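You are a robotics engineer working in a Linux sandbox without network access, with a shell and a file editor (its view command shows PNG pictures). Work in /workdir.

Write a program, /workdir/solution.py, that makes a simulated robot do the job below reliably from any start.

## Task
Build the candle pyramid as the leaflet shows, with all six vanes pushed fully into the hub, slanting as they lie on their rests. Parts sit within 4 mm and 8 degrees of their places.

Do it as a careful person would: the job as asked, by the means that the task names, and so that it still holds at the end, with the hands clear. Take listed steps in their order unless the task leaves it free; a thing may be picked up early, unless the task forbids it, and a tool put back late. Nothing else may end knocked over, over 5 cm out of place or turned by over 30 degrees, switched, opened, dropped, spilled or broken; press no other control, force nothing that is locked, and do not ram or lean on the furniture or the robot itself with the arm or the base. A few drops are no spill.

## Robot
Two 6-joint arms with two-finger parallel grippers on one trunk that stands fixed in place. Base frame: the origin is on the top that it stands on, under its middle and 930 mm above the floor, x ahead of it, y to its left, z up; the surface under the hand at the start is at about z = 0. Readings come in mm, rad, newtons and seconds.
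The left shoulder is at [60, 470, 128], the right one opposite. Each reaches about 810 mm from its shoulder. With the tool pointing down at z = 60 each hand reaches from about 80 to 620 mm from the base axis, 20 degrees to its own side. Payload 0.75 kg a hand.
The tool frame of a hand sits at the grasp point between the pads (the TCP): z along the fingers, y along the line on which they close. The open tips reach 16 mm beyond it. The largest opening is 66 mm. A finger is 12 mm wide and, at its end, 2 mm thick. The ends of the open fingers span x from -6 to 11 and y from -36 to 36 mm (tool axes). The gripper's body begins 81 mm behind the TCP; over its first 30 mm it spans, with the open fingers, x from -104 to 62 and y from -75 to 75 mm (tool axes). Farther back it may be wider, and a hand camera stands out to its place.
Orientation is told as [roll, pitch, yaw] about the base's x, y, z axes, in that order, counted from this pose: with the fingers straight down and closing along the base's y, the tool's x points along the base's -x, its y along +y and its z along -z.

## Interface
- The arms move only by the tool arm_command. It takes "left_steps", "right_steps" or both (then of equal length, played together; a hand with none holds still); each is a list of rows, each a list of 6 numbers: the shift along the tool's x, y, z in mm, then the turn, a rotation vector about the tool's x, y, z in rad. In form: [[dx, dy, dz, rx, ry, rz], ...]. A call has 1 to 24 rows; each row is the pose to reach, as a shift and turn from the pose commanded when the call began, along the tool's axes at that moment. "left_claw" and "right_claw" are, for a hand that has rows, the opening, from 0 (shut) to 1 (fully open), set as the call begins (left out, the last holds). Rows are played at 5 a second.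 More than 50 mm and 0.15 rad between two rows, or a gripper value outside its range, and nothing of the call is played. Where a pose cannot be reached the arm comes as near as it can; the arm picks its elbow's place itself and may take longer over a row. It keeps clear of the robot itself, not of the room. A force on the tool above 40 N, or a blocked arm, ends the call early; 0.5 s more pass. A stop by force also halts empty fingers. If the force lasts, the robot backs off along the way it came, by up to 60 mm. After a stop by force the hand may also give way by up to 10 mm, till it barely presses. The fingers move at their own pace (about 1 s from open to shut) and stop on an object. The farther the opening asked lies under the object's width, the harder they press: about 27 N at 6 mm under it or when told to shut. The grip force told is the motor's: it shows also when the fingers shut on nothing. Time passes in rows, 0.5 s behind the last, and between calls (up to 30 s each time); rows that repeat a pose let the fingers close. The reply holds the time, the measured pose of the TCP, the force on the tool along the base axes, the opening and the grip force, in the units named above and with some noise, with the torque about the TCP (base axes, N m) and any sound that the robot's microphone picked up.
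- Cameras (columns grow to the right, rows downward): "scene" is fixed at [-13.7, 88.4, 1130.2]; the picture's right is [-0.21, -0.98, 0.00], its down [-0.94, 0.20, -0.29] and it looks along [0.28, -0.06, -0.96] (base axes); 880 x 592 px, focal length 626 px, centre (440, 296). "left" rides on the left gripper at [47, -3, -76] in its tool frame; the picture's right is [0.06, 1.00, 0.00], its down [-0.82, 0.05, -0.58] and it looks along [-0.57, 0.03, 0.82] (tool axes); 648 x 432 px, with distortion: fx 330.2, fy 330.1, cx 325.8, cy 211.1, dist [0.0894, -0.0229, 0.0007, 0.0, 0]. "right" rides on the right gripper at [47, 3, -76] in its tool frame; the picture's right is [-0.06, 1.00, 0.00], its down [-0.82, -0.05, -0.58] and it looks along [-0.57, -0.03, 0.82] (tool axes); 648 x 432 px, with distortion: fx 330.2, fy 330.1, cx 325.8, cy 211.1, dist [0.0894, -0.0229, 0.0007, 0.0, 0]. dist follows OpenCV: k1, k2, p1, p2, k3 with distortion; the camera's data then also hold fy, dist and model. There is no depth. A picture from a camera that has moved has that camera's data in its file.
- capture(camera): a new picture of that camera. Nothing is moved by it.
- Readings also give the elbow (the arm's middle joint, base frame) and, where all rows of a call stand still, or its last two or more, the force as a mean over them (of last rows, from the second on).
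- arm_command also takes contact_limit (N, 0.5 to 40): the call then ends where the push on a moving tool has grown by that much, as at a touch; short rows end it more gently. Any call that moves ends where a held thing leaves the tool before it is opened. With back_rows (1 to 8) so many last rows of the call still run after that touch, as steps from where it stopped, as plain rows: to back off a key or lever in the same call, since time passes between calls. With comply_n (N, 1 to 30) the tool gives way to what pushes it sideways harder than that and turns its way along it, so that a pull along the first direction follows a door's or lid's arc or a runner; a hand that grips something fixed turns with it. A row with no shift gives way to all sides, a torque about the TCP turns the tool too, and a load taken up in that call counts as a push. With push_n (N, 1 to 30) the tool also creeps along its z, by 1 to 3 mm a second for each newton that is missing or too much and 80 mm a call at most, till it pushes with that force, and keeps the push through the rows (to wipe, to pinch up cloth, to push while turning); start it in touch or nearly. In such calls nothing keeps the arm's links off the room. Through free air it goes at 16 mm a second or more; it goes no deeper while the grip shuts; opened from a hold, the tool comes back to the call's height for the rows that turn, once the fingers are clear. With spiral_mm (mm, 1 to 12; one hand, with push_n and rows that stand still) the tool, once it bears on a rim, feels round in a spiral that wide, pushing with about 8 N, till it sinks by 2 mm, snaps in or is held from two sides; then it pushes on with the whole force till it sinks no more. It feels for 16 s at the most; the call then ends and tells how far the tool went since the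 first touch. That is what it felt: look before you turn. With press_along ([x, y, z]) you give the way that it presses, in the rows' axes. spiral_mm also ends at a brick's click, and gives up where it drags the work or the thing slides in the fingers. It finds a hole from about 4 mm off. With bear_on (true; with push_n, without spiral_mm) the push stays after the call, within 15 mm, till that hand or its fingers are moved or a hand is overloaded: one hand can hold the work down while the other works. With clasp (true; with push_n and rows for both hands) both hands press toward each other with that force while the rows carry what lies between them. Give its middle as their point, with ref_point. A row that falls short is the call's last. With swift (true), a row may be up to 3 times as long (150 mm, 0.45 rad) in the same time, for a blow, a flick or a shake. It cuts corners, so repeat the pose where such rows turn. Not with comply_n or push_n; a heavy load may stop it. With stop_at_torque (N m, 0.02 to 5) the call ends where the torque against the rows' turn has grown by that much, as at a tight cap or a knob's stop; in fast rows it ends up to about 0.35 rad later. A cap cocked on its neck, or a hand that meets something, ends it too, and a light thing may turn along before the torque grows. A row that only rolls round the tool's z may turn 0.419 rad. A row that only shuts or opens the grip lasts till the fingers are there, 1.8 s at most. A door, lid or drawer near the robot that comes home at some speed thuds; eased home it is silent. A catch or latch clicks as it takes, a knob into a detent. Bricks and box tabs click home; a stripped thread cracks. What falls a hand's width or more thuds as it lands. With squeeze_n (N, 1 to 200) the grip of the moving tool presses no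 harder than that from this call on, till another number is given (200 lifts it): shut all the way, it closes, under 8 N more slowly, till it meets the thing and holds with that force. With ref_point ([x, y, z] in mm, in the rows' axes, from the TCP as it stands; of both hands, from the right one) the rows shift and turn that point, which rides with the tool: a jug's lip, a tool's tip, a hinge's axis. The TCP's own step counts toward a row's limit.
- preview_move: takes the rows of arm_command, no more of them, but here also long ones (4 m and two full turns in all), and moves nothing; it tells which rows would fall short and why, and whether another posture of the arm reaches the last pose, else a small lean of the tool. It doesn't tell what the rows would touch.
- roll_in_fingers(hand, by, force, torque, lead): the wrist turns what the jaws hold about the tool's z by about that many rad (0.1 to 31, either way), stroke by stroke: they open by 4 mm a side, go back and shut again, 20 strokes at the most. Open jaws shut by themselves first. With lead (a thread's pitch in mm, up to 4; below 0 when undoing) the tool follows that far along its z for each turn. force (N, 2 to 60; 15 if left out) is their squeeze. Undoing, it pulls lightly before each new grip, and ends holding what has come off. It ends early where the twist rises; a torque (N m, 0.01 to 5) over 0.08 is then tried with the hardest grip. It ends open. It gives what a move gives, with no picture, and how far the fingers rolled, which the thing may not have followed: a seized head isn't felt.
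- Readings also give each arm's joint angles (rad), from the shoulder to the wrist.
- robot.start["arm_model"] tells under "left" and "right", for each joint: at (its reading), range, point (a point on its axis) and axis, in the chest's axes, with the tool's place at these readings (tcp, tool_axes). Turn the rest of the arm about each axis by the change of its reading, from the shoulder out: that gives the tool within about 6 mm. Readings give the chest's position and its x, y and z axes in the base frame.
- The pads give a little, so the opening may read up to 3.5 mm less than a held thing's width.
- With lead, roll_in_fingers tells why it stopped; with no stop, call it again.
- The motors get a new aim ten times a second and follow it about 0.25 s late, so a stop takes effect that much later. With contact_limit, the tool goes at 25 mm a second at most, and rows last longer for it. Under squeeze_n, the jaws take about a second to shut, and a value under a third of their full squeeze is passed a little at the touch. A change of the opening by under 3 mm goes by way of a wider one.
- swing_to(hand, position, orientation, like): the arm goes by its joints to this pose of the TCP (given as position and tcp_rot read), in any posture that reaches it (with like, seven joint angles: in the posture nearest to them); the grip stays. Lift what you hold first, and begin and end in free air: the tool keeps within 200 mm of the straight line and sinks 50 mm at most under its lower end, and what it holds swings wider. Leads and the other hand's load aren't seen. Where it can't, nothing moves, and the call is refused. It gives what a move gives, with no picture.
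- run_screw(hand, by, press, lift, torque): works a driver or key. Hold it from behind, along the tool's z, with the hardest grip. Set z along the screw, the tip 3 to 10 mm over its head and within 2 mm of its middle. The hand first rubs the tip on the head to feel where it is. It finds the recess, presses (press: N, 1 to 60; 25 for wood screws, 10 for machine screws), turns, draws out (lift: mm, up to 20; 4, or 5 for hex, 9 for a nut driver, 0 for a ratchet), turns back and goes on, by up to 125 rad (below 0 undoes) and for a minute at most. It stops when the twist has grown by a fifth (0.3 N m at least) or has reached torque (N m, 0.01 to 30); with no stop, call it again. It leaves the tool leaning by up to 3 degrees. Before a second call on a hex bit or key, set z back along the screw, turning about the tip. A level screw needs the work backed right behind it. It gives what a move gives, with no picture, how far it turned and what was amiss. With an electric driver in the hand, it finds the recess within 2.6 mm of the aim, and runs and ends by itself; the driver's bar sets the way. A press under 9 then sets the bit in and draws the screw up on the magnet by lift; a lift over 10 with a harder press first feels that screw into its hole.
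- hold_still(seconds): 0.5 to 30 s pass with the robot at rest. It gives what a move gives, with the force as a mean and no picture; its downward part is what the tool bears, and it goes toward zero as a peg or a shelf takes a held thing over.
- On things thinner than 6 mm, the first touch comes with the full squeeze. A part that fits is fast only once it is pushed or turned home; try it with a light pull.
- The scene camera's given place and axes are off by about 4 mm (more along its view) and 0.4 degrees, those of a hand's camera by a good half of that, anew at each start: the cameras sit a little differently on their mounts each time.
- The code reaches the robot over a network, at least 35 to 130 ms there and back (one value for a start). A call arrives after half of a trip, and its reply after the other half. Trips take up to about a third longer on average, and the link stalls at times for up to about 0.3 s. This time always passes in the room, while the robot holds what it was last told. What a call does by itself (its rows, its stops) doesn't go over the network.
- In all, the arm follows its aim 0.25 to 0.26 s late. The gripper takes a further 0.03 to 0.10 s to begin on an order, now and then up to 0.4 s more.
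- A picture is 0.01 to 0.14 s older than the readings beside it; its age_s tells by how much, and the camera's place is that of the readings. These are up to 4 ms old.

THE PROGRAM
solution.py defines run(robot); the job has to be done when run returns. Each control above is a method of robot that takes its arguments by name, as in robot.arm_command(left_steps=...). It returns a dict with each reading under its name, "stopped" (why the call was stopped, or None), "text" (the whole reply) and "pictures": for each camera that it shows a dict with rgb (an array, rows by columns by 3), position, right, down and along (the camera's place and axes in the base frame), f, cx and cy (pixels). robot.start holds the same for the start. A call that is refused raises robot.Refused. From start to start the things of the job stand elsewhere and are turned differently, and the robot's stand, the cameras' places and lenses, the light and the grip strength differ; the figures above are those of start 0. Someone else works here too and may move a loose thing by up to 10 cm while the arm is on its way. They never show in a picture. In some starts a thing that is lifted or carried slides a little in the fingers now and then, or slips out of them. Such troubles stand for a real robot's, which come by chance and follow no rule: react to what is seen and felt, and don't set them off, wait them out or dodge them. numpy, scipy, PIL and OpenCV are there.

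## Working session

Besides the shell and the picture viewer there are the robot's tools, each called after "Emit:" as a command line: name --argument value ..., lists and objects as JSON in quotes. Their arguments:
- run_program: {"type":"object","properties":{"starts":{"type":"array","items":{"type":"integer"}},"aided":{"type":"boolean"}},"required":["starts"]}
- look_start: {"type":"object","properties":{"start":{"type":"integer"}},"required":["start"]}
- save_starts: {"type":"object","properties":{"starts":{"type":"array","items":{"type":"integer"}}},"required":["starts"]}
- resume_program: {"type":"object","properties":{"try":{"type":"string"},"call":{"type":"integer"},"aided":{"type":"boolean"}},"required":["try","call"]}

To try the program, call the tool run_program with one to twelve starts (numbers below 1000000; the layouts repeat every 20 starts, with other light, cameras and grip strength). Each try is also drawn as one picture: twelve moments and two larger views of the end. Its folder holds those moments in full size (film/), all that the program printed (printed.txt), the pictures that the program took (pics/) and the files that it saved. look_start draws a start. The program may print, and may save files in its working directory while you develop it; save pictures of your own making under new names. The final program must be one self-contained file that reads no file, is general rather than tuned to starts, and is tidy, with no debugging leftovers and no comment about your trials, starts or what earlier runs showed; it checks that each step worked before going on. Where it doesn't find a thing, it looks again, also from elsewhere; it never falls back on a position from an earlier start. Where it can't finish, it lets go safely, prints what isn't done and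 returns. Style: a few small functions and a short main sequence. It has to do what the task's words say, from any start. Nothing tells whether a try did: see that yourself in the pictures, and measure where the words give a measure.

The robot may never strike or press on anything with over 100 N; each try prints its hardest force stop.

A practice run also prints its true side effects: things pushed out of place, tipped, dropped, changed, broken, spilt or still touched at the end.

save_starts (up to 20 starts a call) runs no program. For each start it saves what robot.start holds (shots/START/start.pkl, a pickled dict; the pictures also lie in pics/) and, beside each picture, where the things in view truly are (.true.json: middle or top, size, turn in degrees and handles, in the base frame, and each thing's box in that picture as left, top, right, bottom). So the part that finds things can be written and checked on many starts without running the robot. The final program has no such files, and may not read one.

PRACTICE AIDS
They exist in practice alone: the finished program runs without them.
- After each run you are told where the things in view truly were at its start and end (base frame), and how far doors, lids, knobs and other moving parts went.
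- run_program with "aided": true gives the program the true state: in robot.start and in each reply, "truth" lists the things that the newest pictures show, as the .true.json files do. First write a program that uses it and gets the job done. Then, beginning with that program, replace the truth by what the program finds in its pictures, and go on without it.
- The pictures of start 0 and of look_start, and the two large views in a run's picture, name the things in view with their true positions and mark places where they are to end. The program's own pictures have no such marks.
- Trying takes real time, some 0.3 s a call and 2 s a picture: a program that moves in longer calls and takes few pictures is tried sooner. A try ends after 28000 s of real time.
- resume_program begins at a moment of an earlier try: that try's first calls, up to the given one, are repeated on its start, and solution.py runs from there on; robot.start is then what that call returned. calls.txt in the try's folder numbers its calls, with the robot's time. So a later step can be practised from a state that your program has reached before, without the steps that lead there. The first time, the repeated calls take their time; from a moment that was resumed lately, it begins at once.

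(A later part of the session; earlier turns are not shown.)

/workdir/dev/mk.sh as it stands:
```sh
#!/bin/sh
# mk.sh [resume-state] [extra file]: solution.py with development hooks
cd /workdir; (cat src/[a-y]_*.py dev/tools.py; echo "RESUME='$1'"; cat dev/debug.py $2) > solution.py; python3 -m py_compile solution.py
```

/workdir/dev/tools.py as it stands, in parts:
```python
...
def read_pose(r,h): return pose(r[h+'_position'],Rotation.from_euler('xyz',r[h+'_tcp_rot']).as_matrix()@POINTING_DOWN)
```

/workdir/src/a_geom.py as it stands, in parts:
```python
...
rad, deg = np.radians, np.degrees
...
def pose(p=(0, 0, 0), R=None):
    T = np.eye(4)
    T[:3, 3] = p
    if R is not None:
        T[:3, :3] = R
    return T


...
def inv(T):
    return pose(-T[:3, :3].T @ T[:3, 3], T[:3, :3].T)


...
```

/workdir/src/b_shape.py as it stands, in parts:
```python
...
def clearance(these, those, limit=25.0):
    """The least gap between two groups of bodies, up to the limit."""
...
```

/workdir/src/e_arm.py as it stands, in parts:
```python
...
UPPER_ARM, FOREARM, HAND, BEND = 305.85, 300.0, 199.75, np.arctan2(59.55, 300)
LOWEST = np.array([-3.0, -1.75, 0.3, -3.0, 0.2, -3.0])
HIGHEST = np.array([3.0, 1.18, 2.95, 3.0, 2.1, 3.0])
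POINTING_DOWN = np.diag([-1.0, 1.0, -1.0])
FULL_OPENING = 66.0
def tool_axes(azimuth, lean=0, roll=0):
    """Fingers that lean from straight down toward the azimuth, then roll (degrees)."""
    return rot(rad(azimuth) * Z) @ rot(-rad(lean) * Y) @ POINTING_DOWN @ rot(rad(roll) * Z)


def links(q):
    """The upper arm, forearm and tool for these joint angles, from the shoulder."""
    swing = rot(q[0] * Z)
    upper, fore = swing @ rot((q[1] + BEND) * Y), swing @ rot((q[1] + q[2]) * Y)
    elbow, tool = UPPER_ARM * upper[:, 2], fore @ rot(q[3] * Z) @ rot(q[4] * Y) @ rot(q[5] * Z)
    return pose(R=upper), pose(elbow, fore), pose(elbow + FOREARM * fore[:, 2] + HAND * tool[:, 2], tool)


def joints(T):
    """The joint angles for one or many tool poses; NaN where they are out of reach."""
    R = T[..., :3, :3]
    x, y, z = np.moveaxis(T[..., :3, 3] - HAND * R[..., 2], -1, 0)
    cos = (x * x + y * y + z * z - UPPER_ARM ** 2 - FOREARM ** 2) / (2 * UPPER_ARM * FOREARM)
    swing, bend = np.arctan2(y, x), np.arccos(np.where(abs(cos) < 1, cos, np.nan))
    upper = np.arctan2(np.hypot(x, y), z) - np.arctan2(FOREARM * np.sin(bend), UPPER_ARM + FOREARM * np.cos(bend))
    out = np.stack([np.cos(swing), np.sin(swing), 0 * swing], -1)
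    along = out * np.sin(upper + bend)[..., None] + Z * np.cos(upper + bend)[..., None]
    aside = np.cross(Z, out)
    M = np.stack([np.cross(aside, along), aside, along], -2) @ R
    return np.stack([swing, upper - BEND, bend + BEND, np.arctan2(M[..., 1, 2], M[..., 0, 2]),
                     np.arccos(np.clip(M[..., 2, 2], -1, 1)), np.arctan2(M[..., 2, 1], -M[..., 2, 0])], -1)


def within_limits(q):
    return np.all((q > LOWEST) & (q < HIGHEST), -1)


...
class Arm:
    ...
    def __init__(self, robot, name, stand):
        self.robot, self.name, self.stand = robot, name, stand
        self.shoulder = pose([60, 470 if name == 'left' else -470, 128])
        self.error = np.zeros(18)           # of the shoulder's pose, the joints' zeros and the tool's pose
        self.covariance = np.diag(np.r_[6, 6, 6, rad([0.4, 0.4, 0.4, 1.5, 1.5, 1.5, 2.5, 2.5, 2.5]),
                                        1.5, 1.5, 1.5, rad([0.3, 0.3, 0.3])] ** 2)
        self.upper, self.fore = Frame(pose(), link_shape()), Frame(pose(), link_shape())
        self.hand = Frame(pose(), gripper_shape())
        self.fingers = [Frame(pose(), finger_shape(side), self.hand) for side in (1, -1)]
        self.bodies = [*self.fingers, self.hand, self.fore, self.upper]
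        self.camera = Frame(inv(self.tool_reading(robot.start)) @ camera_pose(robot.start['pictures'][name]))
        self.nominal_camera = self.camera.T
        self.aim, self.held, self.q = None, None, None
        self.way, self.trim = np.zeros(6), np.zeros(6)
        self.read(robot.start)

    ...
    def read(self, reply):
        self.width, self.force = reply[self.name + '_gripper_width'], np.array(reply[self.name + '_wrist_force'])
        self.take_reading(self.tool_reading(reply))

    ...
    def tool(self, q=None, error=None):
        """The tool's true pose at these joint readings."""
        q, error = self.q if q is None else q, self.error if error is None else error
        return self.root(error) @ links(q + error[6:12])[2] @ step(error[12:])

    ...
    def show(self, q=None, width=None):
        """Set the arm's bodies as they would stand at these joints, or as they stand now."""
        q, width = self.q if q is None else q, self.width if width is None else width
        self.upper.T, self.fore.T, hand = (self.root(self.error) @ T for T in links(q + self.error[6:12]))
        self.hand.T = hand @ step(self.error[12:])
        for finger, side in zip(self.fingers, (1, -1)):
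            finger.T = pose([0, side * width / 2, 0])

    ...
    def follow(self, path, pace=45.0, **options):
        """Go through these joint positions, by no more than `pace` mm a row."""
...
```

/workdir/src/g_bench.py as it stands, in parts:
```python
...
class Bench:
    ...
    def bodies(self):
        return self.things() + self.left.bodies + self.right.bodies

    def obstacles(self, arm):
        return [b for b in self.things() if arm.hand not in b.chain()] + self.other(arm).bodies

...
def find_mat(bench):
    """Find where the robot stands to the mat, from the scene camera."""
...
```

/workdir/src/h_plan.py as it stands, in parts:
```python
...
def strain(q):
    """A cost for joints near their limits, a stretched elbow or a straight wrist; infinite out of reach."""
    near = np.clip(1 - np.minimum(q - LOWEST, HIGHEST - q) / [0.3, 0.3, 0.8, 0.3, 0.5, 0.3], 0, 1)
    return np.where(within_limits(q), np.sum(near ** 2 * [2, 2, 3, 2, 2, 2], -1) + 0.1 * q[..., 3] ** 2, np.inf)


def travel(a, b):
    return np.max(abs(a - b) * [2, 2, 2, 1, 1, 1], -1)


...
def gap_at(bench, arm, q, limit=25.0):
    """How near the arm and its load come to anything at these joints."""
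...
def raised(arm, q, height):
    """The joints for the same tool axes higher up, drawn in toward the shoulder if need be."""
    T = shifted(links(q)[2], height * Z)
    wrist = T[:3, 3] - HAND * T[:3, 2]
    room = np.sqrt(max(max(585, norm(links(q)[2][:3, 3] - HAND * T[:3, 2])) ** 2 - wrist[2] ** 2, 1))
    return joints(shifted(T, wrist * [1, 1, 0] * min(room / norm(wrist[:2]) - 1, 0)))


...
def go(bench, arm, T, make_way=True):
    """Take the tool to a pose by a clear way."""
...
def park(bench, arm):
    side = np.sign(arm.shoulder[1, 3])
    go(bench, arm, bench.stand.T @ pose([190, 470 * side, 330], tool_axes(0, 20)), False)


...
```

```bash
cd /workdir && cat src/h_plan.py src/i_hands.py src/j_job.py
```

```text
# ---------------------------------------------------------------- planning moves

def strain(q):
    """A cost for joints near their limits, a stretched elbow or a straight wrist; infinite out of reach."""
    near = np.clip(1 - np.minimum(q - LOWEST, HIGHEST - q) / [0.3, 0.3, 0.8, 0.3, 0.5, 0.3], 0, 1)
    return np.where(within_limits(q), np.sum(near ** 2 * [2, 2, 3, 2, 2, 2], -1) + 0.1 * q[..., 3] ** 2, np.inf)


def travel(a, b):
    return np.max(abs(a - b) * [2, 2, 2, 1, 1, 1], -1)


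def cheapest(costs, extra, tries=400):
    """The index with the least cost plus extra(index), and that sum; `extra` is slow and never negative."""
    best, least = None, np.inf
    for k in np.argsort(costs)[:tries]:
        if not costs[k] < least - 0.05:
            break
        total = costs[k] + extra(k)
        if total < least:
            best, least = k, total
    return best, least


def gap_at(bench, arm, q, limit=25.0):
    """How near the arm and its load come to anything at these joints."""
    arm.show(q)
    obstacles = bench.obstacles(arm)
    gap = clearance(arm.bodies[:4] + [b for b in [arm.held] if b], obstacles, limit)
    arm.show()
    return gap


def crowding(bench, arm, poses, width):
    """A cost for how near the hand comes to things at these tool poses; infinite if it cannot be there."""
    fingers, body = 6.0, 25.0
    obstacles = [b for b in bench.things() if b not in (bench.mat, bench.room, arm.held)]
    for q in arm.joints_for(np.array(poses)):
        if not within_limits(q):
            body = 0
            break
        arm.show(q, width)
        fingers = clearance(arm.fingers, obstacles, fingers)
        body = clearance(arm.bodies[2:4], obstacles + [bench.mat, bench.room], body)
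        if fingers < 1 or body < 6 or clearance(arm.fingers, [bench.mat, bench.room], 1) < 0.7:
            body = 0
            break
    arm.show()
    return np.inf if body < 6 else 3 * (1 - fingers / 6) ** 2 + 2 * (1 - body / 25) ** 2


def backed(T, distance):
    return T @ pose(-distance * Z)


def raised(arm, q, height):
    """The joints for the same tool axes higher up, drawn in toward the shoulder if need be."""
    T = shifted(links(q)[2], height * Z)
    wrist = T[:3, 3] - HAND * T[:3, 2]
    room = np.sqrt(max(max(585, norm(links(q)[2][:3, 3] - HAND * T[:3, 2])) ** 2 - wrist[2] ** 2, 1))
    return joints(shifted(T, wrist * [1, 1, 0] * min(room / norm(wrist[:2]) - 1, 0)))


def route(bench, arm, goal):
    """Joint positions that lead to the goal joints clear of everything, or None: up, across and down."""
    ends = [(q, arm.tool(q)[2, 3], min(gap_at(bench, arm, q, 20) * 0.6 - 0.5, 12)) for q in (arm.q, goal)]
    for top in [0] + list(np.arange(min(ends[0][1], ends[1][1]) + 40, 480, 40)):
        (a, need_a), (b, need_b) = ((raised(arm, q, top - z), 12) if top > z else (q, need) for q, z, need in ends)
        if not within_limits(np.array([a, b])).all():
            continue
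        up, across, down = subdivide(arm.q, a, 25.0), subdivide(a, b, 30.0), subdivide(b, goal, 25.0)
        checks = [(q, min(12, need_a + 3 * k, need_b + 3 * (len(across) - 1 - k))) for k, q in enumerate(across)]
        checks += [(q, ends[0][2]) for q in up] + [(q, ends[1][2]) for q in down]
        checks = [checks[k] for k in np.argsort(np.arange(len(checks)) * 0.618034 % 1)]
        if all(gap_at(bench, arm, q, need + 1) > need for q, need in checks):
            return up * int(top > ends[0][1]) + subdivide(a, b, 44.0) + down * int(top > ends[1][1])
    return None


def go(bench, arm, T, make_way=True):
    """Take the tool to a pose by a clear way."""
    goal, other = arm.joints_for(T), bench.other(arm)
    if not within_limits(goal):
        raise Failed(f'the {arm.name} arm cannot reach')
    path = route(bench, arm, goal) if clearance(ghost(arm, T), other.bodies, 30) > 20 or not make_way else None
    if path is None and make_way and not other.held:
        park(bench, other)
        path = route(bench, arm, goal)
    if path is None:
        raise Failed(f'no clear way for the {arm.name} arm')
    if not arm.follow(path, 48.0):
        raise Failed(f'the {arm.name} arm was stopped on its way')


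def park(bench, arm):
    side = np.sign(arm.shoulder[1, 3])
    go(bench, arm, bench.stand.T @ pose([190, 470 * side, 330], tool_axes(0, 20)), False)


def viewpoint(bench, arm, points, distance, dip, azimuth=None, across=None, avoid=()):
    """A tool pose from which the hand's camera sees the points, as near as may be to the wished direction."""
    target = np.mean(points, 0)
    options = np.array(list(itertools.product(range(-180, 180, 15), range(10, 90, 10), (1, 1.25, 1.55, 1.9))), float)
    options[:, 2] *= distance
    poses = []
    for turned, down, far in options:
        R = tool_axes(turned, 55 - down)
        poses.append(pose(target - R @ apply(arm.camera.T, far * Z), R))
    q = arm.joints_for(np.array(poses))
    costs = strain(q) + ((options[:, 1] - dip) / 25) ** 2 + 2.5 * (options[:, 2] / distance - 1) + 0.2 * travel(q, arm.q)
    if azimuth is not None:
        costs += 2 - 2 * np.cos(rad(options[:, 0]) - azimuth)
    if across is not None:
        costs += 1.5 * np.cos(rad(options[:, 0]) - across) ** 2

    def hindrance(k):
        arm.show(q[k])
        obstacles = [b for b in bench.things() if b is not bench.other(arm).held] + list(avoid)
        eye, gap = apply(arm.hand.T, arm.camera.T[:3, 3]), clearance(arm.bodies[:4], obstacles, 45)
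        arm.show()
        hidden = cast(obstacles, eye, unit(points - eye))[0] < np.linalg.norm(points - eye, axis=1) - 12
        return np.inf if gap < 22 else (1 - gap / 45) + 6 * hidden.mean()

    best, _ = cheapest(np.nan_to_num(costs, nan=np.inf), hindrance)
    if best is None:
        raise Failed(f'no place from which the {arm.name} hand can look')
    return poses[best]


def ghost(arm, T, width=None):
    """Copies of the arm's bodies as they would stand at a tool pose."""
    arm.show(arm.joints_for(T), width)
    bodies = [Frame(b.world(), b.shape) for b in arm.bodies]
    arm.show()
    return bodies


class Place:
    """Where a part is to go: its poses there (any will do) and the way in, in the part's axes."""

    def __init__(self, poses, depth, way=-Z, tip=(0, 0, 0), costs=0.0, watch=()):
        self.poses, self.depth, self.way, self.tip = np.array(poses), depth, np.array(way), np.array(tip, float)
        self.costs, self.watch = costs, list(watch)

    def before(self, T, distance):
        """The part's pose when its tip is this far in front of the hole."""
        return T @ pose(-self.way * (self.depth + distance))


def turned_about(T, count):
    return [T @ turn(2 * np.pi * k / count * Z) for k in range(count)]


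def choose_place(bench, arm, part, grip, place, start, known):
    """The cheapest of a place's poses for a part held with this grip (the tool's pose on the part)."""
    def crowded(k):
        T = place.poses[k] @ grip
        key = (T.round(1) + 0.0).tobytes()
        if key not in known:
            high = place.before(place.poses[k], 35) @ grip
            known[key] = crowding(bench, arm, [T, high, backed(T, 45)], part.kind.width + 12)
        return known[key]

    q = arm.joints_for(place.poses @ grip)
    return cheapest(np.nan_to_num(strain(q) + place.costs + 0.4 * travel(q, start), nan=np.inf), crowded, 24)


def choose_grasp(bench, arm, part, place):
    """The cheapest grasp with which the arm can both take the part and put it in its place."""
    grasps, known = part.kind.grasps, {}
    q = arm.joints_for(part.T @ grasps)
    at_place = (strain(arm.joints_for(place.poses @ grasps[:, None])) + place.costs).min(1)
    costs = strain(q) + part.kind.grasp_costs + at_place + np.where((part.T @ grasps)[:, 2, 2] > -0.35, np.inf, 0)

    def rest(k):
        T = part.T @ grasps[k]
        cost = crowding(bench, arm, [T, backed(T, 25), backed(T, 55), shifted(T, 35 * Z)], part.kind.width + 14)
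        if cost < np.inf:
            part.found = False
            cost += choose_place(bench, arm, part, grasps[k], place, q[k], known)[1] - at_place[k]
            part.found = True
        return cost

    best, cost = cheapest(costs, rest)
    return (None if best is None else grasps[best]), cost


# ---------------------------------------------------------------- taking a part and putting it in

def examine(bench, arm, part):
    """Look at a roughly known part from close by, and from a second side if need be; returns the views."""
    views, azimuth = [], None
    for dip in (60, 50):
        points = part.middle() + np.array([0 * Z, 12 * X, -12 * X, 12 * Y, -12 * Y])
        go(bench, arm, viewpoint(bench, arm, points, 140 + 1.6 * part.kind.radius, dip, across=azimuth))
        part.sure = False
        views += look(bench, [arm]).views
        azimuth = heading(arm.camera.T[:3, 2] @ arm.hand.T[:3, :3].T)
        if identify(bench, views, part):
            return views
        part.found = True
    part.found = False
    raise Failed(f'the {part.kind.name} is not where it was seen')


def settle(arm, T, point, way, tolerance):
    """Trim the arm till a point of the tool is where pose T puts it, as seen along `way`."""
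    goal = arm.joints_for(T)
    for _ in range(4):
        miss = apply(arm.tool(), point) - apply(T, point)
        if norm(miss - 0.7 * way * (miss @ way)) < tolerance:
            break
        arm.trim += 0.6 * (arm.q - goal)
        arm.follow([goal])
    return miss


def pick(bench, arm, part, place):
    views = [] if part.sure else examine(bench, arm, part)
    grip, _ = choose_grasp(bench, arm, part, place)
    if grip is None:
        raise Failed(f'no grasp for the {part.kind.name}')
    go(bench, arm, backed(part.T @ grip, 55))
    if not borne_out(look(bench, [arm], {part: part.spread(2.5, 4)}, views), part):
        part.sure = False
        raise Failed(f'the {part.kind.name} is not as it was seen')
    T = part.T @ grip
    arm.grip(part.kind.width + 14)
    arm.move(backed(T, 14))
    arm.trim += 0.6 * (arm.q - arm.joints_for(backed(T, 14)))
    arm.move(T, 8.0)
    settle(arm, T, PAD, 0 * Z, 1.5)
    arm.grip(0)
    part.sure = False
    if abs(arm.width + 1.5 - part.kind.width) > 3.5:
        width = arm.width
        let_go(arm, part)
        raise Failed(f'the fingers shut to {width:.1f} mm on the {part.kind.name}')
    part.ride(arm.hand)
    part.T[1, 3] -= apply(part.T, apply(grip, PAD))[1]
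    arm.held = part
    up = part.world()[:3, 2] if part.world()[2, 2] > 0.85 else Z
    arm.move(shifted(arm.tool(), 18 * up + 17 * Z), 12.0)


def let_go(arm, part):
    """Ease the arm, open the fingers and draw them back."""
    arm.follow([arm.q])
    if arm.held:
        part.ride(None)
    arm.held = None
    arm.grip(part.kind.width + 12)
    arm.move(backed(arm.tool(), 45), 20.0)
    arm.grip(FULL_OPENING)


def measure_hold(bench, arm, place, shift, tilt):
    """See how the part sits in the fingers, and where its place is."""
    part = arm.held
    pivot = apply(inv(part.T), PAD)
    doubts = {part: part.spread(shift, tilt, pivot), **{p: p.spread(1, 1.5) for p in place.watch}}
    fit = look(bench, [arm, bench.other(arm)], doubts)
    if not borne_out(fit, part):
        raise Failed(f'the {part.kind.name} was not seen in the fingers')


def put_in(bench, arm, part, place):
    grip = inv(part.T)
    k, _ = choose_place(bench, arm, part, grip, place, arm.q, {})
    if k is None:
        raise Failed(f'no way to put the {part.kind.name} in')
    goal = place.poses[k]
    way, tip = goal[:3, :3] @ place.way, apply(goal, place.tip)
    avoid = arm.bodies + [b for T in (goal @ grip, backed(goal @ grip, 45), place.before(goal, 45) @ grip)
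             for b in ghost(arm, T, part.kind.width + 12)]
    watcher = bench.other(arm)
    points = tip - np.outer(place.depth + np.array([1, 10, 25, 40]), way)
    go(bench, watcher, viewpoint(bench, watcher, points, 190, 35, across=heading((goal @ grip)[:3, 2]), avoid=avoid))
    go(bench, arm, place.before(goal, 35) @ grip)
    arm.move(place.before(goal, 15) @ grip, 12.0)
    measure_hold(bench, arm, place, 2, 4)
    for _ in range(2):
        T = place.before(goal, 4) @ inv(part.T)
        arm.move(T, 6.0)
        settle(arm, T, apply(part.T, place.tip), way, 0.8)
        measure_hold(bench, arm, place, 0.5, 1)
        miss = apply(part.world(), place.tip) - tip
        if norm(np.cross(miss, way)) < 1.2:
            break
    seat(bench, arm, part, place, goal)
    let_go(arm, part)
    look(bench, [arm, watcher], {part: part.spread(1.5, 2)})
    part.sure = part.fitted = True


def seat(bench, arm, part, place, goal):
    way, tip = goal[:3, :3] @ place.way, apply(goal, place.tip)
    left = lambda: (tip - apply(part.world(), place.tip)) @ way
    T = goal @ inv(part.T)
    arm.move(shifted(T, 4 * way), 3.0)
    print('   pushed: left %.1f' % left(), arm.force, arm.width)
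    for radius in (1.5, 3.0):
        if left() > 1.0:
            a, b = np.linalg.svd([way])[2][1:]
            centre = shifted(T, (min(5 - left(), 4)) * way)
            ring = [radius * min(k / 6, 1) * (a * np.cos(k * 0.6) + b * np.sin(k * 0.6)) for k in range(20)] + [0 * a]
            arm.follow(arm.joints_for(np.array([shifted(centre, v) for v in ring])))
            print('   wiggled: left %.1f' % left(), arm.force, arm.width)
            arm.move(shifted(T, 5 * way), 3.0)
            print('   pushed: left %.1f' % left(), arm.force, arm.width)
    measure_hold(bench, arm, place, 1.5, 3)
    print('   seen: left %.1f' % left(), offset(goal, part.world()))


# ---------------------------------------------------------------- the job

def survey(bench):
    """Find the mat and the loose parts, and learn where the hands truly are."""
    for arm in bench.arms:
        arm.follow([raised(arm, arm.q, max(320 - arm.tool()[2, 3], 5))], **{arm.name + '_claw': 1.0})
    find_mat(bench)
    for arm in bench.arms:
        park(bench, arm)
    spot_lost(bench, scene_view(bench))
    for arm in bench.arms:
        side = np.sign(arm.shoulder[1, 3])
        calibrate_camera(arm, [bench.robot.start['pictures'][arm.name],
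                               bench.robot.capture(camera=arm.name)['pictures'][arm.name]])
        for x, y, distance, dip, azimuth in ((0, 150, 350, 60, 60), (60, 200, 300, 55, 0), (0, 80, 280, 40, 80),
                                             (-60, 220, 300, 60, 130), (30, 260, 300, 75, 50)):
            points = np.array([[x, y * side, 30.0]])
            go(bench, arm, viewpoint(bench, arm, points, distance, dip, rad(-side * azimuth)))
            spot_lost(bench, look(bench, [arm]).views[0])
        park(bench, arm)


def fit_part(bench, arm, part, place):
    for attempt in range(3):
        try:
            if not arm.held:
                pick(bench, arm, part, place)
            return put_in(bench, arm, part, place)
        except Failed as problem:
            print(problem)
    raise Failed('gave up')


def build(bench):
    fit_part(bench, bench.left, bench.turntable, Place(turned_about(pose([0, 0, 24]), 24), 12))
    for singer, hole in zip(bench.singers, SINGER_HOLES):
        look(bench, [bench.left], {bench.turntable: bench.turntable.spread(0.5, [1, 1, 25])})
        place = Place(turned_about(bench.turntable.T @ pose(hole - SINGER_PEG * Z), 24), SINGER_PEG)
        fit_part(bench, bench.right, singer, place)
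    for pillar, hole in zip(bench.pillars, PILLAR_HOLES):
        fit_part(bench, bench.left, pillar, Place(turned_about(pose(hole + 21 * Z), 24), PILLAR_PEG))


def run(robot):
    bench = Bench(robot)
    survey(bench)
    build(bench)
```

```bash
cd /workdir && cat dev/debug.py dev/fake.py dev/tools.py dev/dv.py
```

```text
# ---- development hooks
LOG=dict(follow=[],calls=[]); NLOOK=[0]; NCALL=[0]; NOW=[0.]
def fmt(T): return '%s tilt%.1f yaw%.1f'%(T[:3,3].round(1),angle_between(T[:3,2],Z),deg(heading(T[:3,0])))
def desc(T): return 'az%.0f lean%.0f %s'%(deg(heading(T[:3,2])),angle_between(T[:3,2],-Z),'up' if T[2,0]>0 else 'dn')
class Spy:
    def __init__(s,r): s.r=r; s.start=r.start; s.Refused=r.Refused
    def __getattr__(s,n):
        def f(**k):
            NCALL[0]+=1
            r=getattr(s.r,n)(**k)
            if r.get('time'): NOW[0]=r['time']
            extra=[l for l in r['text'].split('\n') if l and not l.startswith(('time','left_','right_','chest'))] if n!='capture' else []
            if r.get('stopped') or extra: print('  ! call',NCALL[0],n,r.get('stopped'),extra)
            return r
        return f
_look=look
def look(bench,arms,doubts=None,earlier=()):
    t=time.process_time(); before=[a.tool() for a in arms]; P0={p:p.T.copy() for p in doubts or {}}
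    fit=_look(bench,arms,doubts,earlier); NLOOK[0]+=1
    s=' look%d c%d t%.0f'%(NLOOK[0],NCALL[0],NOW[0])
    for a,T in zip(arms,before):
        o=offset(T,a.tool()); s+=' %s %.1fmm %.2fd'%(a.name[0],norm(o[:3]),deg(norm(o[3:])))
    s+=' marks %.2f/%d'%fit.support(*bench.landmarks())
    for p,T in P0.items():
        o=offset(T,p.T); s+=' | %s %.2f/%d d%.1f,%.1f %s'%(p.kind.name,*fit.support(p),norm(o[:3]),deg(norm(o[3:])),fmt(p.world()))
    print(s+' cpu%.1f'%(time.process_time()-t))
    ims=[draw(e) for e in fit.edges[:len(arms)]]
    cv2.imwrite('L%03d.jpg'%NLOOK[0],np.hstack(ims)[...,::-1],[1,90])
    return fit
_follow=Arm.follow
def follow(self,path,*a,**k):
    q0=self.q; r=_follow(self,path,*a,**k)
    LOG['follow'].append((self.name,NOW[0],q0,np.array(path),self.aim,self.q,self.way.copy(),self.trim.copy(),self.force,self.held.kind.name if self.held else None))
    return r
Arm.follow=follow
_settle=settle
def settle(arm,T,point,way,tol):
    n=NCALL[0]; m0=apply(arm.tool(),point)-apply(T,point); m=_settle(arm,T,point,way,tol); print('  settle',m0,'->',apply(arm.tool(),point)-apply(T,point),NCALL[0]-n,'calls; trim',deg(arm.trim)); return m
_cg=choose_grasp
def choose_grasp(bench,arm,part,place):
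    t=time.process_time(); g,c=_cg(bench,arm,part,place)
    print(' grasp',part.kind.name,fmt(part.T),None if g is None else desc(part.T@g),'cost %.1f cpu%.1f'%(c,time.process_time()-t)); return g,c
_grip=Arm.grip
def grip(self,w,**k):
    _grip(self,w,**k)
    if w==0: print('  gripped',self.width)
Arm.grip=grip
_id=identify
def identify(bench,views,part):
    t=time.process_time(); r=_id(bench,views,part); print(' identify',part.kind.name,r,fmt(part.T),'cpu%.1f'%(time.process_time()-t)); return r
def save_state(bench,tag):
    st=dict(stand=bench.stand.T,scene=bench.scene_error,base=bench.base.T,parts=[(p.T,p.found,p.sure,p.fitted,None if p.parent is None else ('hand' if p.parent in [a.hand for a in bench.arms] else bench.parts.index(p.parent))) for p in bench.parts],
      arms=[dict(error=a.error,covariance=a.covariance,nominal_camera=a.nominal_camera,aim=a.aim,way=a.way,trim=a.trim,q=a.q,width=a.width,cam=a.camera.T,held=bench.parts.index(a.held) if a.held else None) for a in bench.arms])
    pickle.dump(st,open('S%04d.pkl'%NCALL[0],'wb')); print('== state',tag,'call',NCALL[0],'t%.0f'%NOW[0])
def load_state(bench,f):
    st=pickle.load(open(f,'rb')); bench.stand.T=st['stand']; bench.scene_error=st['scene']; bench.base.T=st['base']
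    for p,x in zip(bench.parts,st['parts']):
        p.T,p.found,p.sure,p.fitted=x[:4]; p.parent=bench.parts[x[4]] if isinstance(x[4],int) else None
    for a,d in zip(bench.arms,st['arms']):
        a.camera.T=d.pop('cam'); h=d.pop('held'); a.__dict__.update(d); a.show()
        if h is not None: a.held=bench.parts[h]; a.held.parent=a.hand
    NCALL[0]=int(f[-8:-4])
_fp=fit_part
def fit_part(bench,*a,**k):
    save_state(bench,'before '+[x for x in a if isinstance(x,Part)][0].kind.name); return _fp(bench,*a,**k)
_run=run
def run(robot):
    try:
        robot=Spy(robot)
        if not RESUME: return _run(robot)
        robot.start=dict(robot.start,pictures=pickle.load(open('/workdir/shots/0/start.pkl','rb'))['pictures'])
        if 'left_position' not in robot.start: robot.start.update({k:v for k,v in robot.hold_still(seconds=.5).items() if k!='pictures'})
        bench=Bench(robot); load_state(bench,'/workdir/runs/'+RESUME); resumed(bench)
    finally: pickle.dump(LOG,open('log.pkl','wb'))
def resumed(bench): build(bench)
"Dry run on a kinematic stand-in with pictures ray-cast from the model (catches coding slips)."
import sys,os
src=open('/workdir/solution.py').read(); exec(compile(src,'solution.py','exec'))
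os.makedirs('/tmp/fake',exist_ok=True)
s=int(sys.argv[1]); st=pickle.load(open(f'/workdir/shots/{s}/start.pkl','rb'))
class Fake:
    class Refused(Exception): pass
    def __init__(f):
        f.start=st; f.b=b=Bench(f); b.stand.T=pose(-np.r_[BC[s],0]); f.t=0
        tr={}
        for c in ('scene','left','right'):
            for t in json.load(open(f'/workdir/shots/{s}/pics/000_{c}.true.json'))['things']: tr[t['name'],tuple(t['centre'])]=t
        for name,ps in (('green turntable',[b.turntable]),('vane hub',[b.hub]),('carol singer',b.singers)):
            for p,t in zip(ps,[t for t in tr.values() if t['name']==name]):
                R=rot(rad(t['yaw'])*Z)@rot(rad(t['tilt'])*Y); p.T=pose(np.array(t['centre'])-np.r_[BC[s],0]-R@(sum(p.kind.shape.bounds)/2),R); p.found=True
        f.cmd={a.name:a.tool_reading(st) for a in b.arms}
        for a in b.arms: a.show()
    def reply(f):
        r=dict(stopped=None,text='',time=f.t)
        for a in f.b.arms:
            T=a.shoulder@links(a.q)[2]; n=a.name
            r.update({n+'_position':T[:3,3],n+'_tcp_rot':Rotation.from_matrix(T[:3,:3]@POINTING_DOWN).as_euler('xyz'),n+'_gripper_width':a.width,n+'_wrist_force':np.zeros(3),n+'_moment':np.zeros(3),n+'_gripper_force':0})
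        return r
    def goto(f,a,T):
        q=joints(inv(a.shoulder)@T); sg,fr=sag_and_friction(a.q); sg,fr=sag_and_friction(q+sg); a.q=np.clip(a.q,q+sg-fr,q+sg+fr); a.show()
    def swing_to(f,hand,position,orientation):
        f.cmd[hand]=pose(position,Rotation.from_euler('xyz',orientation).as_matrix()@POINTING_DOWN); f.goto(getattr(f.b,hand),f.cmd[hand]); f.t+=1.2; return f.reply()
    def hold_still(f,seconds): f.t+=seconds; return f.reply()
    def arm_command(f,**k):
        for a in f.b.arms:
            rows=k.get(a.name+'_steps')
            if not rows: continue
            T0=last=f.cmd[a.name]; assert len(rows)<=24; f.t+=.6+.2*len(rows)
            if a.name+'_claw' in k:
                w=k[a.name+'_claw']*66; f.t+=.6
                if a.held and w>a.width: a.held.ride(None); a.held=None
                if w==0:
                    p=min([p for p in f.b.parts if p.found],key=lambda p:p.shape.gap(apply(inv(p.world())@a.hand.T,PAD)[None],50)); w=p.kind.width-1.5; a.held=p; p.ride(a.hand)
                a.width=w; a.show()
            for r in rows:
                T=T0@step(np.array(r)); o=offset(last,T); assert norm(o[:3])<=50 and norm(o[3:])<=.15,o; last=T; f.goto(a,T)
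            f.cmd[a.name]=T
        return f.reply()
    def capture(f,camera):
        p=dict(st['pictures'][camera])
        if camera!='scene':
            a=getattr(f.b,camera); T=a.shoulder@links(a.q)[2]@a.nominal_camera
            p.update(position=T[:3,3],right=T[:3,0],down=T[:3,1],along=T[:3,2])
        v=View(p,camera_pose(p),f.b.stand,f.b.bodies()); w,h=v.size
        px=np.mgrid[0:h:2,0:w:2].reshape(2,-1).T[:,::-1]+.5
        out=[v.expect(c) for c in np.array_split(px,8)]
        col=np.vstack([np.exp(shade(o[1],o[2]))-20 for o in out]).reshape(h//2,w//2,3)
        p['rgb']=cv2.resize(np.clip(col,0,255).astype('u1'),(w,h)); return dict(pictures={camera:p},text='')
os.chdir('/tmp/fake'); run(Fake())
import pickle,time,json,glob,os
np.set_printoptions(precision=2,suppress=True,linewidth=170)
BC={s:c for c,ss in {(360,-60):(0,7,18),(310,-10):(1,19),(310,40):(2,3,4,5,8,11,12,16,17),(360,-10):(6,9,10,13),(310,-60):(14,15)}.items() for s in ss}
def draw(e,scale=1,crop=None):
    im=e.view.rgb.astype('u1'); x0=y0=0
    if crop: x0,y0,x1,y1=crop; im=im[y0:y1,x0:x1]
    im=cv2.resize(im,None,fx=scale,fy=scale,interpolation=cv2.INTER_CUBIC)
    px=e.view.project(e.points()); good=(e.weight>.15)&(abs(e.misses())<1.1) if hasattr(e,'found') else np.ones(len(px),bool)
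    for p,g_ in zip(px,good):
        q=(p-[x0,y0]+.5)*scale-.5
        if abs(q).max()<1e4: cv2.circle(im,(int(q[0]*16),int(q[1]*16)),14,(0,255,0) if g_ else (0,80,255),-1,cv2.LINE_AA,4)
    return im
def sheet(ims,out,cols=3):
    h=max(i.shape[0] for i in ims); w=max(i.shape[1] for i in ims)
    W=np.zeros((h*((len(ims)+cols-1)//cols),w*cols,3),'u1')
    for k,i in enumerate(ims): W[k//cols*h:k//cols*h+i.shape[0],k%cols*w:k%cols*w+i.shape[1]]=i
    cv2.imwrite(out,W[...,::-1])
def read_pose(r,h): return pose(r[h+'_position'],Rotation.from_euler('xyz',r[h+'_tcp_rot']).as_matrix()@POINTING_DOWN)
import sys,pickle,time,json,glob
for f in sorted(glob.glob('/workdir/src/[a-y]_*.py')): exec(compile(open(f).read(),f,'exec'))
exec(open('/workdir/dev/tools.py').read())
```

View /workdir/start0/pics/000_scene.png

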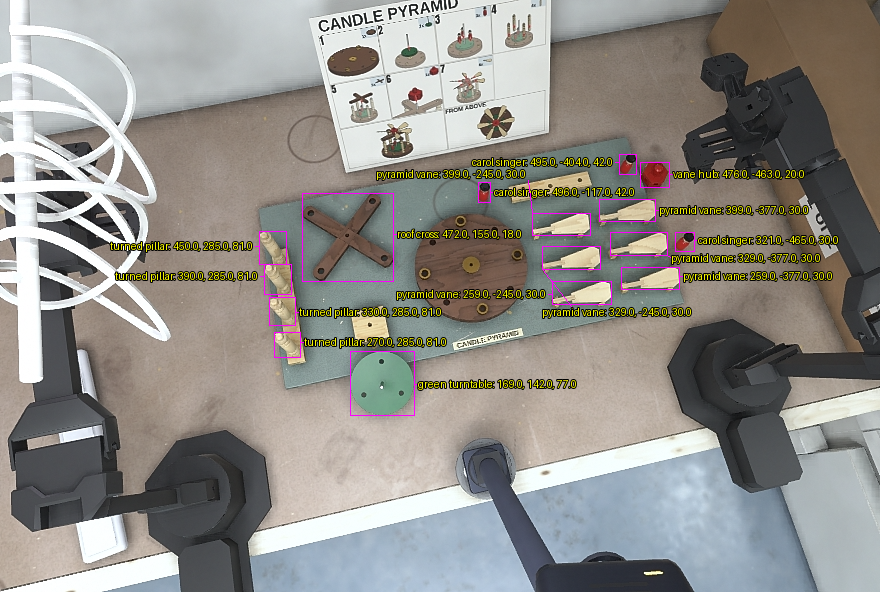

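```bash
cd /workdir && export OMP_NUM_THREADS=1 && dev/mk.sh && time timeout 400 python3 -u dev/fake.py 16 2>&1 | cut -c1-220 | tail -n 80
```

```text
Traceback (most recent call last):
  File "/workdir/dev/fake.py", line 54, in <module>
    os.chdir('/tmp/fake'); run(Fake())
                           ~~~^^^^^^^^
  File "solution.py", line 1545, in run
  File "solution.py", line 1454, in run
  File "solution.py", line 1417, in survey
  File "solution.py", line 1191, in park
  File "solution.py", line 1184, in go
Failed: no clear way for the left arm
real	0m0.961s
user	0m0.880s
sys	0m0.072s
```

```bash
cd /workdir && export OMP_NUM_THREADS=1 && cat > /tmp/x1.py <<'E'
_route=route
def route(bench,arm,goal):
    r=_route(bench,arm,goal)
    if r is None:
        print('no route',arm.name,deg(arm.q),deg(goal),[gap_at(bench,arm,q,20) for q in (arm.q,goal)])
        for q in (arm.q,goal):
            arm.show(q)
            for o in bench.obstacles(arm):
                for k,b in enumerate(arm.bodies[:4]+[b for b in [arm.held] if b]):
                    c=clearance([b],[o],20)
                    if c<20: print('  ',k,bench.bodies().index(o),round(c,1))
            arm.show()
    return r
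E
dev/mk.sh "" /tmp/x1.py; python3 -u dev/fake.py 16 2>&1 | head -30
```

```text
no route left [-55.76  28.54  29.96  -0.04 122.83 -55.25] [ -0.   -50.96 109.96   0.   100.99  -0.  ] [20, 20]
Traceback (most recent call last):
  File "/workdir/dev/fake.py", line 54, in <module>
    os.chdir('/tmp/fake'); run(Fake())
                           ~~~^^^^^^^^
  File "solution.py", line 1545, in run
  File "solution.py", line 1454, in run
  File "solution.py", line 1417, in survey
  File "solution.py", line 1191, in park
  File "solution.py", line 1184, in go
Failed: no clear way for the left arm
```

```bash
cd /workdir && export OMP_NUM_THREADS=1 && cat > /tmp/x2.py <<'E'
exec(open('/workdir/dev/dv.py').read())
st=pickle.load(open('shots/16/start.pkl','rb'))
for j in st['arm_model']['left']['joints'] if 'joints' in st['arm_model']['left'] else st['arm_model']['left']: print(j)
for s in range(20):
    st=pickle.load(open(f'shots/{s}/start.pkl','rb'))
    print(s,[ (np.array(st[h+'_position']).round(), deg(joints(inv(pose([60,y,128]))@read_pose(st,h))).round()) for h,y in (('left',470),('right',-470))])
E
python3 /tmp/x2.py
```

```text
at
range
point
axis
slides
tcp
tool_axes
0 [(array([396., 469., 284.]), array([ -0.,  -3.,  82.,   0., 101.,  -0.])), (array([ 343., -419.,  291.]), array([ 10., -12.,  91.,   0., 102.,  10.]))]
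1 [(array([287.,  21., 224.]), array([-63.,  35.,  39.,  -0., 107., -63.])), (array([ 319., -271.,  249.]), array([38., -6., 92., -0., 94., 37.]))]
2 [(array([340.,  95., 225.]), array([-53.,  24.,  57.,  -0., 100., -53.])), (array([ 358., -214.,  226.]), array([41.,  7., 81., -0., 93., 40.]))]
3 [(array([337., 105., 225.]), array([-53.,  21.,  61.,  -0.,  99., -52.])), (array([ 316., -158.,  255.]), array([51., 10., 72.,  0., 99., 50.]))]
4 [(array([322., 146., 225.]), array([-51.,  12.,  75.,  -0.,  94., -51.])), (array([ 316., -158.,  271.]), array([ 51.,  11.,  68.,  -0., 102.,  50.]))]
5 [(array([286.,  42., 263.]), array([-62.,  32.,  35.,   0., 114., -62.])), (array([ 293., -199.,  272.]), array([ 49.,   1.,  80.,  -0., 100.,  49.]))]
6 [(array([347.,  56., 224.]), array([-55.,  35.,  39.,  -0., 108., -55.])), (array([ 385., -328.,  227.]), array([24., -0., 90., -0., 91., 24.]))]
7 [(array([350.,  40., 224.]), array([-56.,  42.,  27.,  -0., 113., -55.])), (array([ 351., -381.,  247.]), array([ 17., -10.,  97.,  -0.,  94.,  17.]))]
8 [(array([340.,  91., 224.]), array([-54.,  25.,  56.,   0., 101., -53.])), (array([ 386., -266.,  226.]), array([32.,  6., 83., -0., 92., 32.]))]
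9 [(array([287.,  26., 224.]), array([-63.,  33.,  42.,   0., 106., -62.])), (array([ 297., -192.,  276.]), array([ 49.,   3.,  78.,   0., 101.,  49.]))]
10 [(array([346.,  66., 224.]), array([-55.,  32.,  44.,   0., 105., -54.])), (array([ 287., -208.,  304.]), array([ 49.,   0.,  75.,   0., 106.,  49.]))]
11 [(array([327., 135., 250.]), array([-52.,  15.,  66.,   0., 100., -51.])), (array([ 316., -156.,  225.]), array([51., 10., 78.,  0., 93., 50.]))]
12 [(array([349.,  50., 224.]), array([-56.,  38.,  34.,  -0., 110., -55.])), (array([ 370., -277.,  226.]), array([32.,  2., 88., -0., 91., 32.]))]
13 [(array([342.,  84., 224.]), array([-54.,  27.,  53.,  -0., 102., -53.])), (array([ 311., -168.,  256.]), array([50.,  8., 75., -0., 99., 50.]))]
14 [(array([287.,  26., 224.]), array([-63.,  33.,  42.,  -0., 106., -62.])), (array([ 294., -363.,  321.]), array([ 25., -16.,  89.,  -0., 108.,  25.]))]
15 [(array([288.,  -3., 220.]), array([-64.,  nan,  nan,  nan,  nan,  nan])), (array([ 284., -442.,  355.]), array([  7., -19.,  85.,   0., 115.,   7.]))]
16 [(array([350.,  44., 224.]), array([-56.,  40.,  30.,  -0., 111., -55.])), (array([ 377., -294.,  252.]), array([29.,  2., 84.,  0., 96., 29.]))]
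17 [(array([343.,  84., 224.]), array([-54.,  27.,  53.,   0., 102., -53.])), (array([ 324., -138.,  225.]), array([51., 14., 73.,  0., 95., 51.]))]
18 [(array([288.,   2., 224.]), array([-64.,  43.,  24.,  -0., 114., -64.])), (array([ 312., -350.,  263.]), array([ 26., -14.,  99.,  -0.,  97.,  25.]))]
19 [(array([350.,  45., 224.]), array([-56.,  40.,  30.,  -0., 111., -55.])), (array([ 384., -422.,  285.]), array([  9.,  -4.,  84.,  -0., 101.,   9.]))]
```

```bash
cd /workdir && export OMP_NUM_THREADS=1 && python3 - <<'E'
import re
def sub(f,a,b):
    s=open(f).read(); assert a in s,(f,a); open(f,'w').write(s.replace(a,b))
sub('src/e_arm.py','"""The joint angles for one or many tool poses; NaN where they are out of reach."""','"""The joint angles for one or many tool poses; the elbow is past its limit where they are out of reach."""')
sub('src/e_arm.py','np.arccos(np.where(abs(cos) < 1, cos, np.nan))','np.arccos(np.clip(cos, -1, 1))')
sub('src/e_arm.py','LOWEST = np.array([-3.0, -1.75, 0.3,','LOWEST = np.array([-3.0, -1.75, 0.36,')
sub('src/e_arm.py','np.r_[6, 6, 6, rad','np.r_[9, 9, 6, rad')
sub('src/e_arm.py',"POINTING_DOWN = np","PARKED = rad([0, -50, 110, 0, 100, 0])\nPOINTING_DOWN = np")
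sub('src/h_plan.py','''    side = np.sign(arm.shoulder[1, 3])
    go(bench, arm, bench.stand.T @ pose([190, 470 * side, 330], tool_axes(0, 20)), False)''','''    go(bench, arm, arm.tool(PARKED), False)''')
sub('src/h_plan.py','''        if not within_limits(np.array([a, b])).all():''','''        if not within_limits(b) or not (a is arm.q or within_limits(a)):''')
sub('src/h_plan.py','np.nan_to_num(costs, nan=np.inf)','costs')
sub('src/h_plan.py','np.nan_to_num(strain(q) + place.costs + 0.4 * travel(q, start), nan=np.inf)','strain(q) + place.costs + 0.4 * travel(q, start)')
sub('src/j_job.py','''        arm.follow([raised(arm, arm.q, max(320 - arm.tool()[2, 3], 5))], **{arm.name + '_claw': 1.0})
    find_mat(bench)
    for arm in bench.arms:
        park(bench, arm)
''','''        drawn_in = np.r_[arm.q[0], PARKED[1:5], arm.q[5]]
        arm.follow([drawn_in, PARKED], **{arm.name + '_claw': 1.0})
    find_mat(bench)
''')
E
cat > /tmp/x2.py <<'E'
exec(open('/workdir/dev/dv.py').read())
for s in range(20):
    st=pickle.load(open(f'shots/{s}/start.pkl','rb'))
    for h,y in (('left',470),('right',-470)):
        q=joints(inv(pose([60,y,128]))@read_pose(st,h)); d=np.r_[q[0],PARKED[1:5],q[5]]
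        P=np.array([links(x)[2][:3,3]+[60,y,128] for x in np.linspace(q,d,8)])
        print(s,h,P[:,2].round(),P[-1].round())
E
python3 /tmp/x2.py | head -14; dev/mk.sh "" /tmp/x1.py; time timeout 550 python3 -u dev/fake.py 16 2>&1 | cut -c1-200 | tail -n +12
```

```text
0 left [284. 302. 316. 326. 332. 334. 333. 329.] [197. 469. 329.]
0 right [291. 303. 313. 321. 326. 329. 330. 329.] [ 194. -446.  329.]
1 left [224. 275. 316. 344. 359. 362. 351. 329.] [122. 348. 329.]
1 right [249. 271. 289. 304. 315. 323. 327. 329.] [ 168. -387.  329.]
2 left [225. 268. 303. 328. 342. 347. 342. 329.] [142. 361. 329.]
2 right [226. 258. 285. 306. 320. 329. 331. 329.] [ 164. -381.  329.]
3 left [225. 267. 300. 324. 339. 344. 341. 329.] [143. 361. 329.]
3 right [255. 284. 308. 325. 335. 339. 337. 329.] [ 147. -364.  329.]
4 left [225. 261. 290. 311. 326. 334. 334. 329.] [146. 364. 329.]
4 right [271. 299. 320. 334. 342. 344. 339. 329.] [ 146. -364.  329.]
5 left [263. 307. 340. 362. 372. 369. 354. 329.] [124. 349. 329.]
5 right [272. 293. 311. 323. 331. 334. 334. 329.] [ 149. -366.  329.]
6 left [224. 275. 316. 344. 360. 362. 351. 329.] [138. 358. 329.]
6 right [227. 255. 278. 297. 312. 322. 327. 329.] [ 185. -415.  329.]
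 look11 c32 t44 l 0.5mm 0.07d marks 1.00/250 cpu0.3
 identify turntable True [-189.1   47.9    0.3] tilt0.1 yaw-8.1 cpu0.8
 grasp turntable [-189.1   47.9    0.3] tilt0.1 yaw-8.1 az-158 lean25 dn cost 0.3 cpu0.7
 look12 c34 t46 l 0.1mm 0.10d marks 1.00/269 | turntable 0.99/853 d0.0,0.1 [-189.1   47.9    0.3] tilt0.1 yaw-8.0 cpu0.5
  settle [ 0.   -0.   -0.01] -> [ 0.   -0.   -0.01] 0 calls; trim [ 0.  0. -0.  0.  0.  0.]
  gripped 4.3
 look13 c44 t61 l 0.3mm 0.07d r 1.6mm 0.13d marks 0.99/680 | turntable 1.00/887 d0.3,0.1 [-0.   0.1 51.1] tilt0.1 yaw44.9 cpu1.0
  settle [ 0.28  0.17 -0.02] -> [ 0.28  0.17 -0.02] 0 calls; trim [ 0.  0. -0.  0.  0.  0.]
 look14 c47 t62 l 0.0mm 0.01d r 0.0mm 0.00d marks 0.99/699 | turntable 1.00/897 d0.0,0.1 [ 0.3  0.2 40. ] tilt0.0 yaw45.0 cpu0.9
   pushed: left -4.0 [0. 0. 0.] 4.3
 look15 c50 t64 l 0.0mm 0.01d r 0.0mm 0.00d marks 1.00/802 | turntable 0.99/921 d0.0,0.1 [ 0.5  0.3 20. ] tilt0.0 yaw45.2 cpu1.0
   seen: left -4.0 [ 0.51 -0.13 -4.01  0.   -0.    0.  ]
 look16 c56 t70 l 0.0mm 0.00d r 0.0mm 0.00d marks 0.99/776 | turntable 0.99/934 d0.1,0.2 [ 0.4  0.3 20. ] tilt0.0 yaw45.5 cpu1.0
 look17 c57 t70 l 0.0mm 0.00d marks 0.98/356 | turntable 1.00/339 d0.0,0.0 [ 0.4  0.3 20. ] tilt0.0 yaw45.5 cpu0.4
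== state before singer call 57 t70
 look18 c59 t72 r 0.3mm 0.06d marks 0.97/278 cpu0.4
 identify singer True [  90.  -293.2   12.4] tilt0.3 yaw0.0 cpu0.5
 grasp singer [  90.  -293.2   12.4] tilt0.3 yaw0.0 az150 lean45 dn cost 1.9 cpu1.4
 look19 c61 t74 r 0.3mm 0.02d marks 0.99/557 | singer 0.97/374 d0.5,0.4 [  89.9 -293.    12. ] tilt0.1 yaw0.0 cpu0.6
  settle [0.   0.   0.03] -> [0.   0.   0.03] 0 calls; trim [ 0.   -0.01  0.   -0.    0.    0.  ]
  gripped 17.5
no route right [  17.29   33.15   81.52   31.9    97.92 -137.01] [ 48.93  54.1   36.5   45.11  86.83 -87.47] [20, np.float64(9.794690162197908)]
   0 5 9.8
no route right [  17.29   33.15   81.52   31.9    97.92 -137.01] [ 48.93  54.1   36.5   45.11  86.83 -87.47] [20, np.float64(9.794690162197908)]
   0 5 9.8
no clear way for the right arm
no route right [  17.29   33.15   81.52   31.9    97.92 -137.01] [ 48.93  54.1   36.5   45.11  86.83 -87.47] [20, np.float64(9.794690162197908)]
   0 5 9.8
no route right [  17.29   33.15   81.52   31.9    97.92 -137.01] [ 48.93  54.1   36.5   45.11  86.83 -87.47] [20, np.float64(9.794690162197908)]
   0 5 9.8
no clear way for the right arm
no route right [  17.29   33.15   81.52   31.9    97.92 -137.01] [ 48.93  54.1   36.5   45.11  86.83 -87.47] [20, np.float64(9.794690162197908)]
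   0 5 9.8
no route right [  17.29   33.15   81.52   31.9    97.92 -137.01] [ 48.93  54.1   36.5   45.11  86.83 -87.47] [20, np.float64(9.794690162197908)]
   0 5 9.8
no clear way for the right arm
Traceback (most recent call last):
  File "/workdir/dev/fake.py", line 54, in <module>
    os.chdir('/tmp/fake'); run(Fake())
                           ~~~^^^^^^^^
  File "solution.py", line 1544, in run
  File "solution.py", line 1454, in run
  File "solution.py", line 1446, in build
  File "solution.py", line 1539, in fit_part
  File "solution.py", line 1438, in fit_part
Failed: gave up
real	0m21.109s
user	0m20.505s
sys	0m0.606s
```

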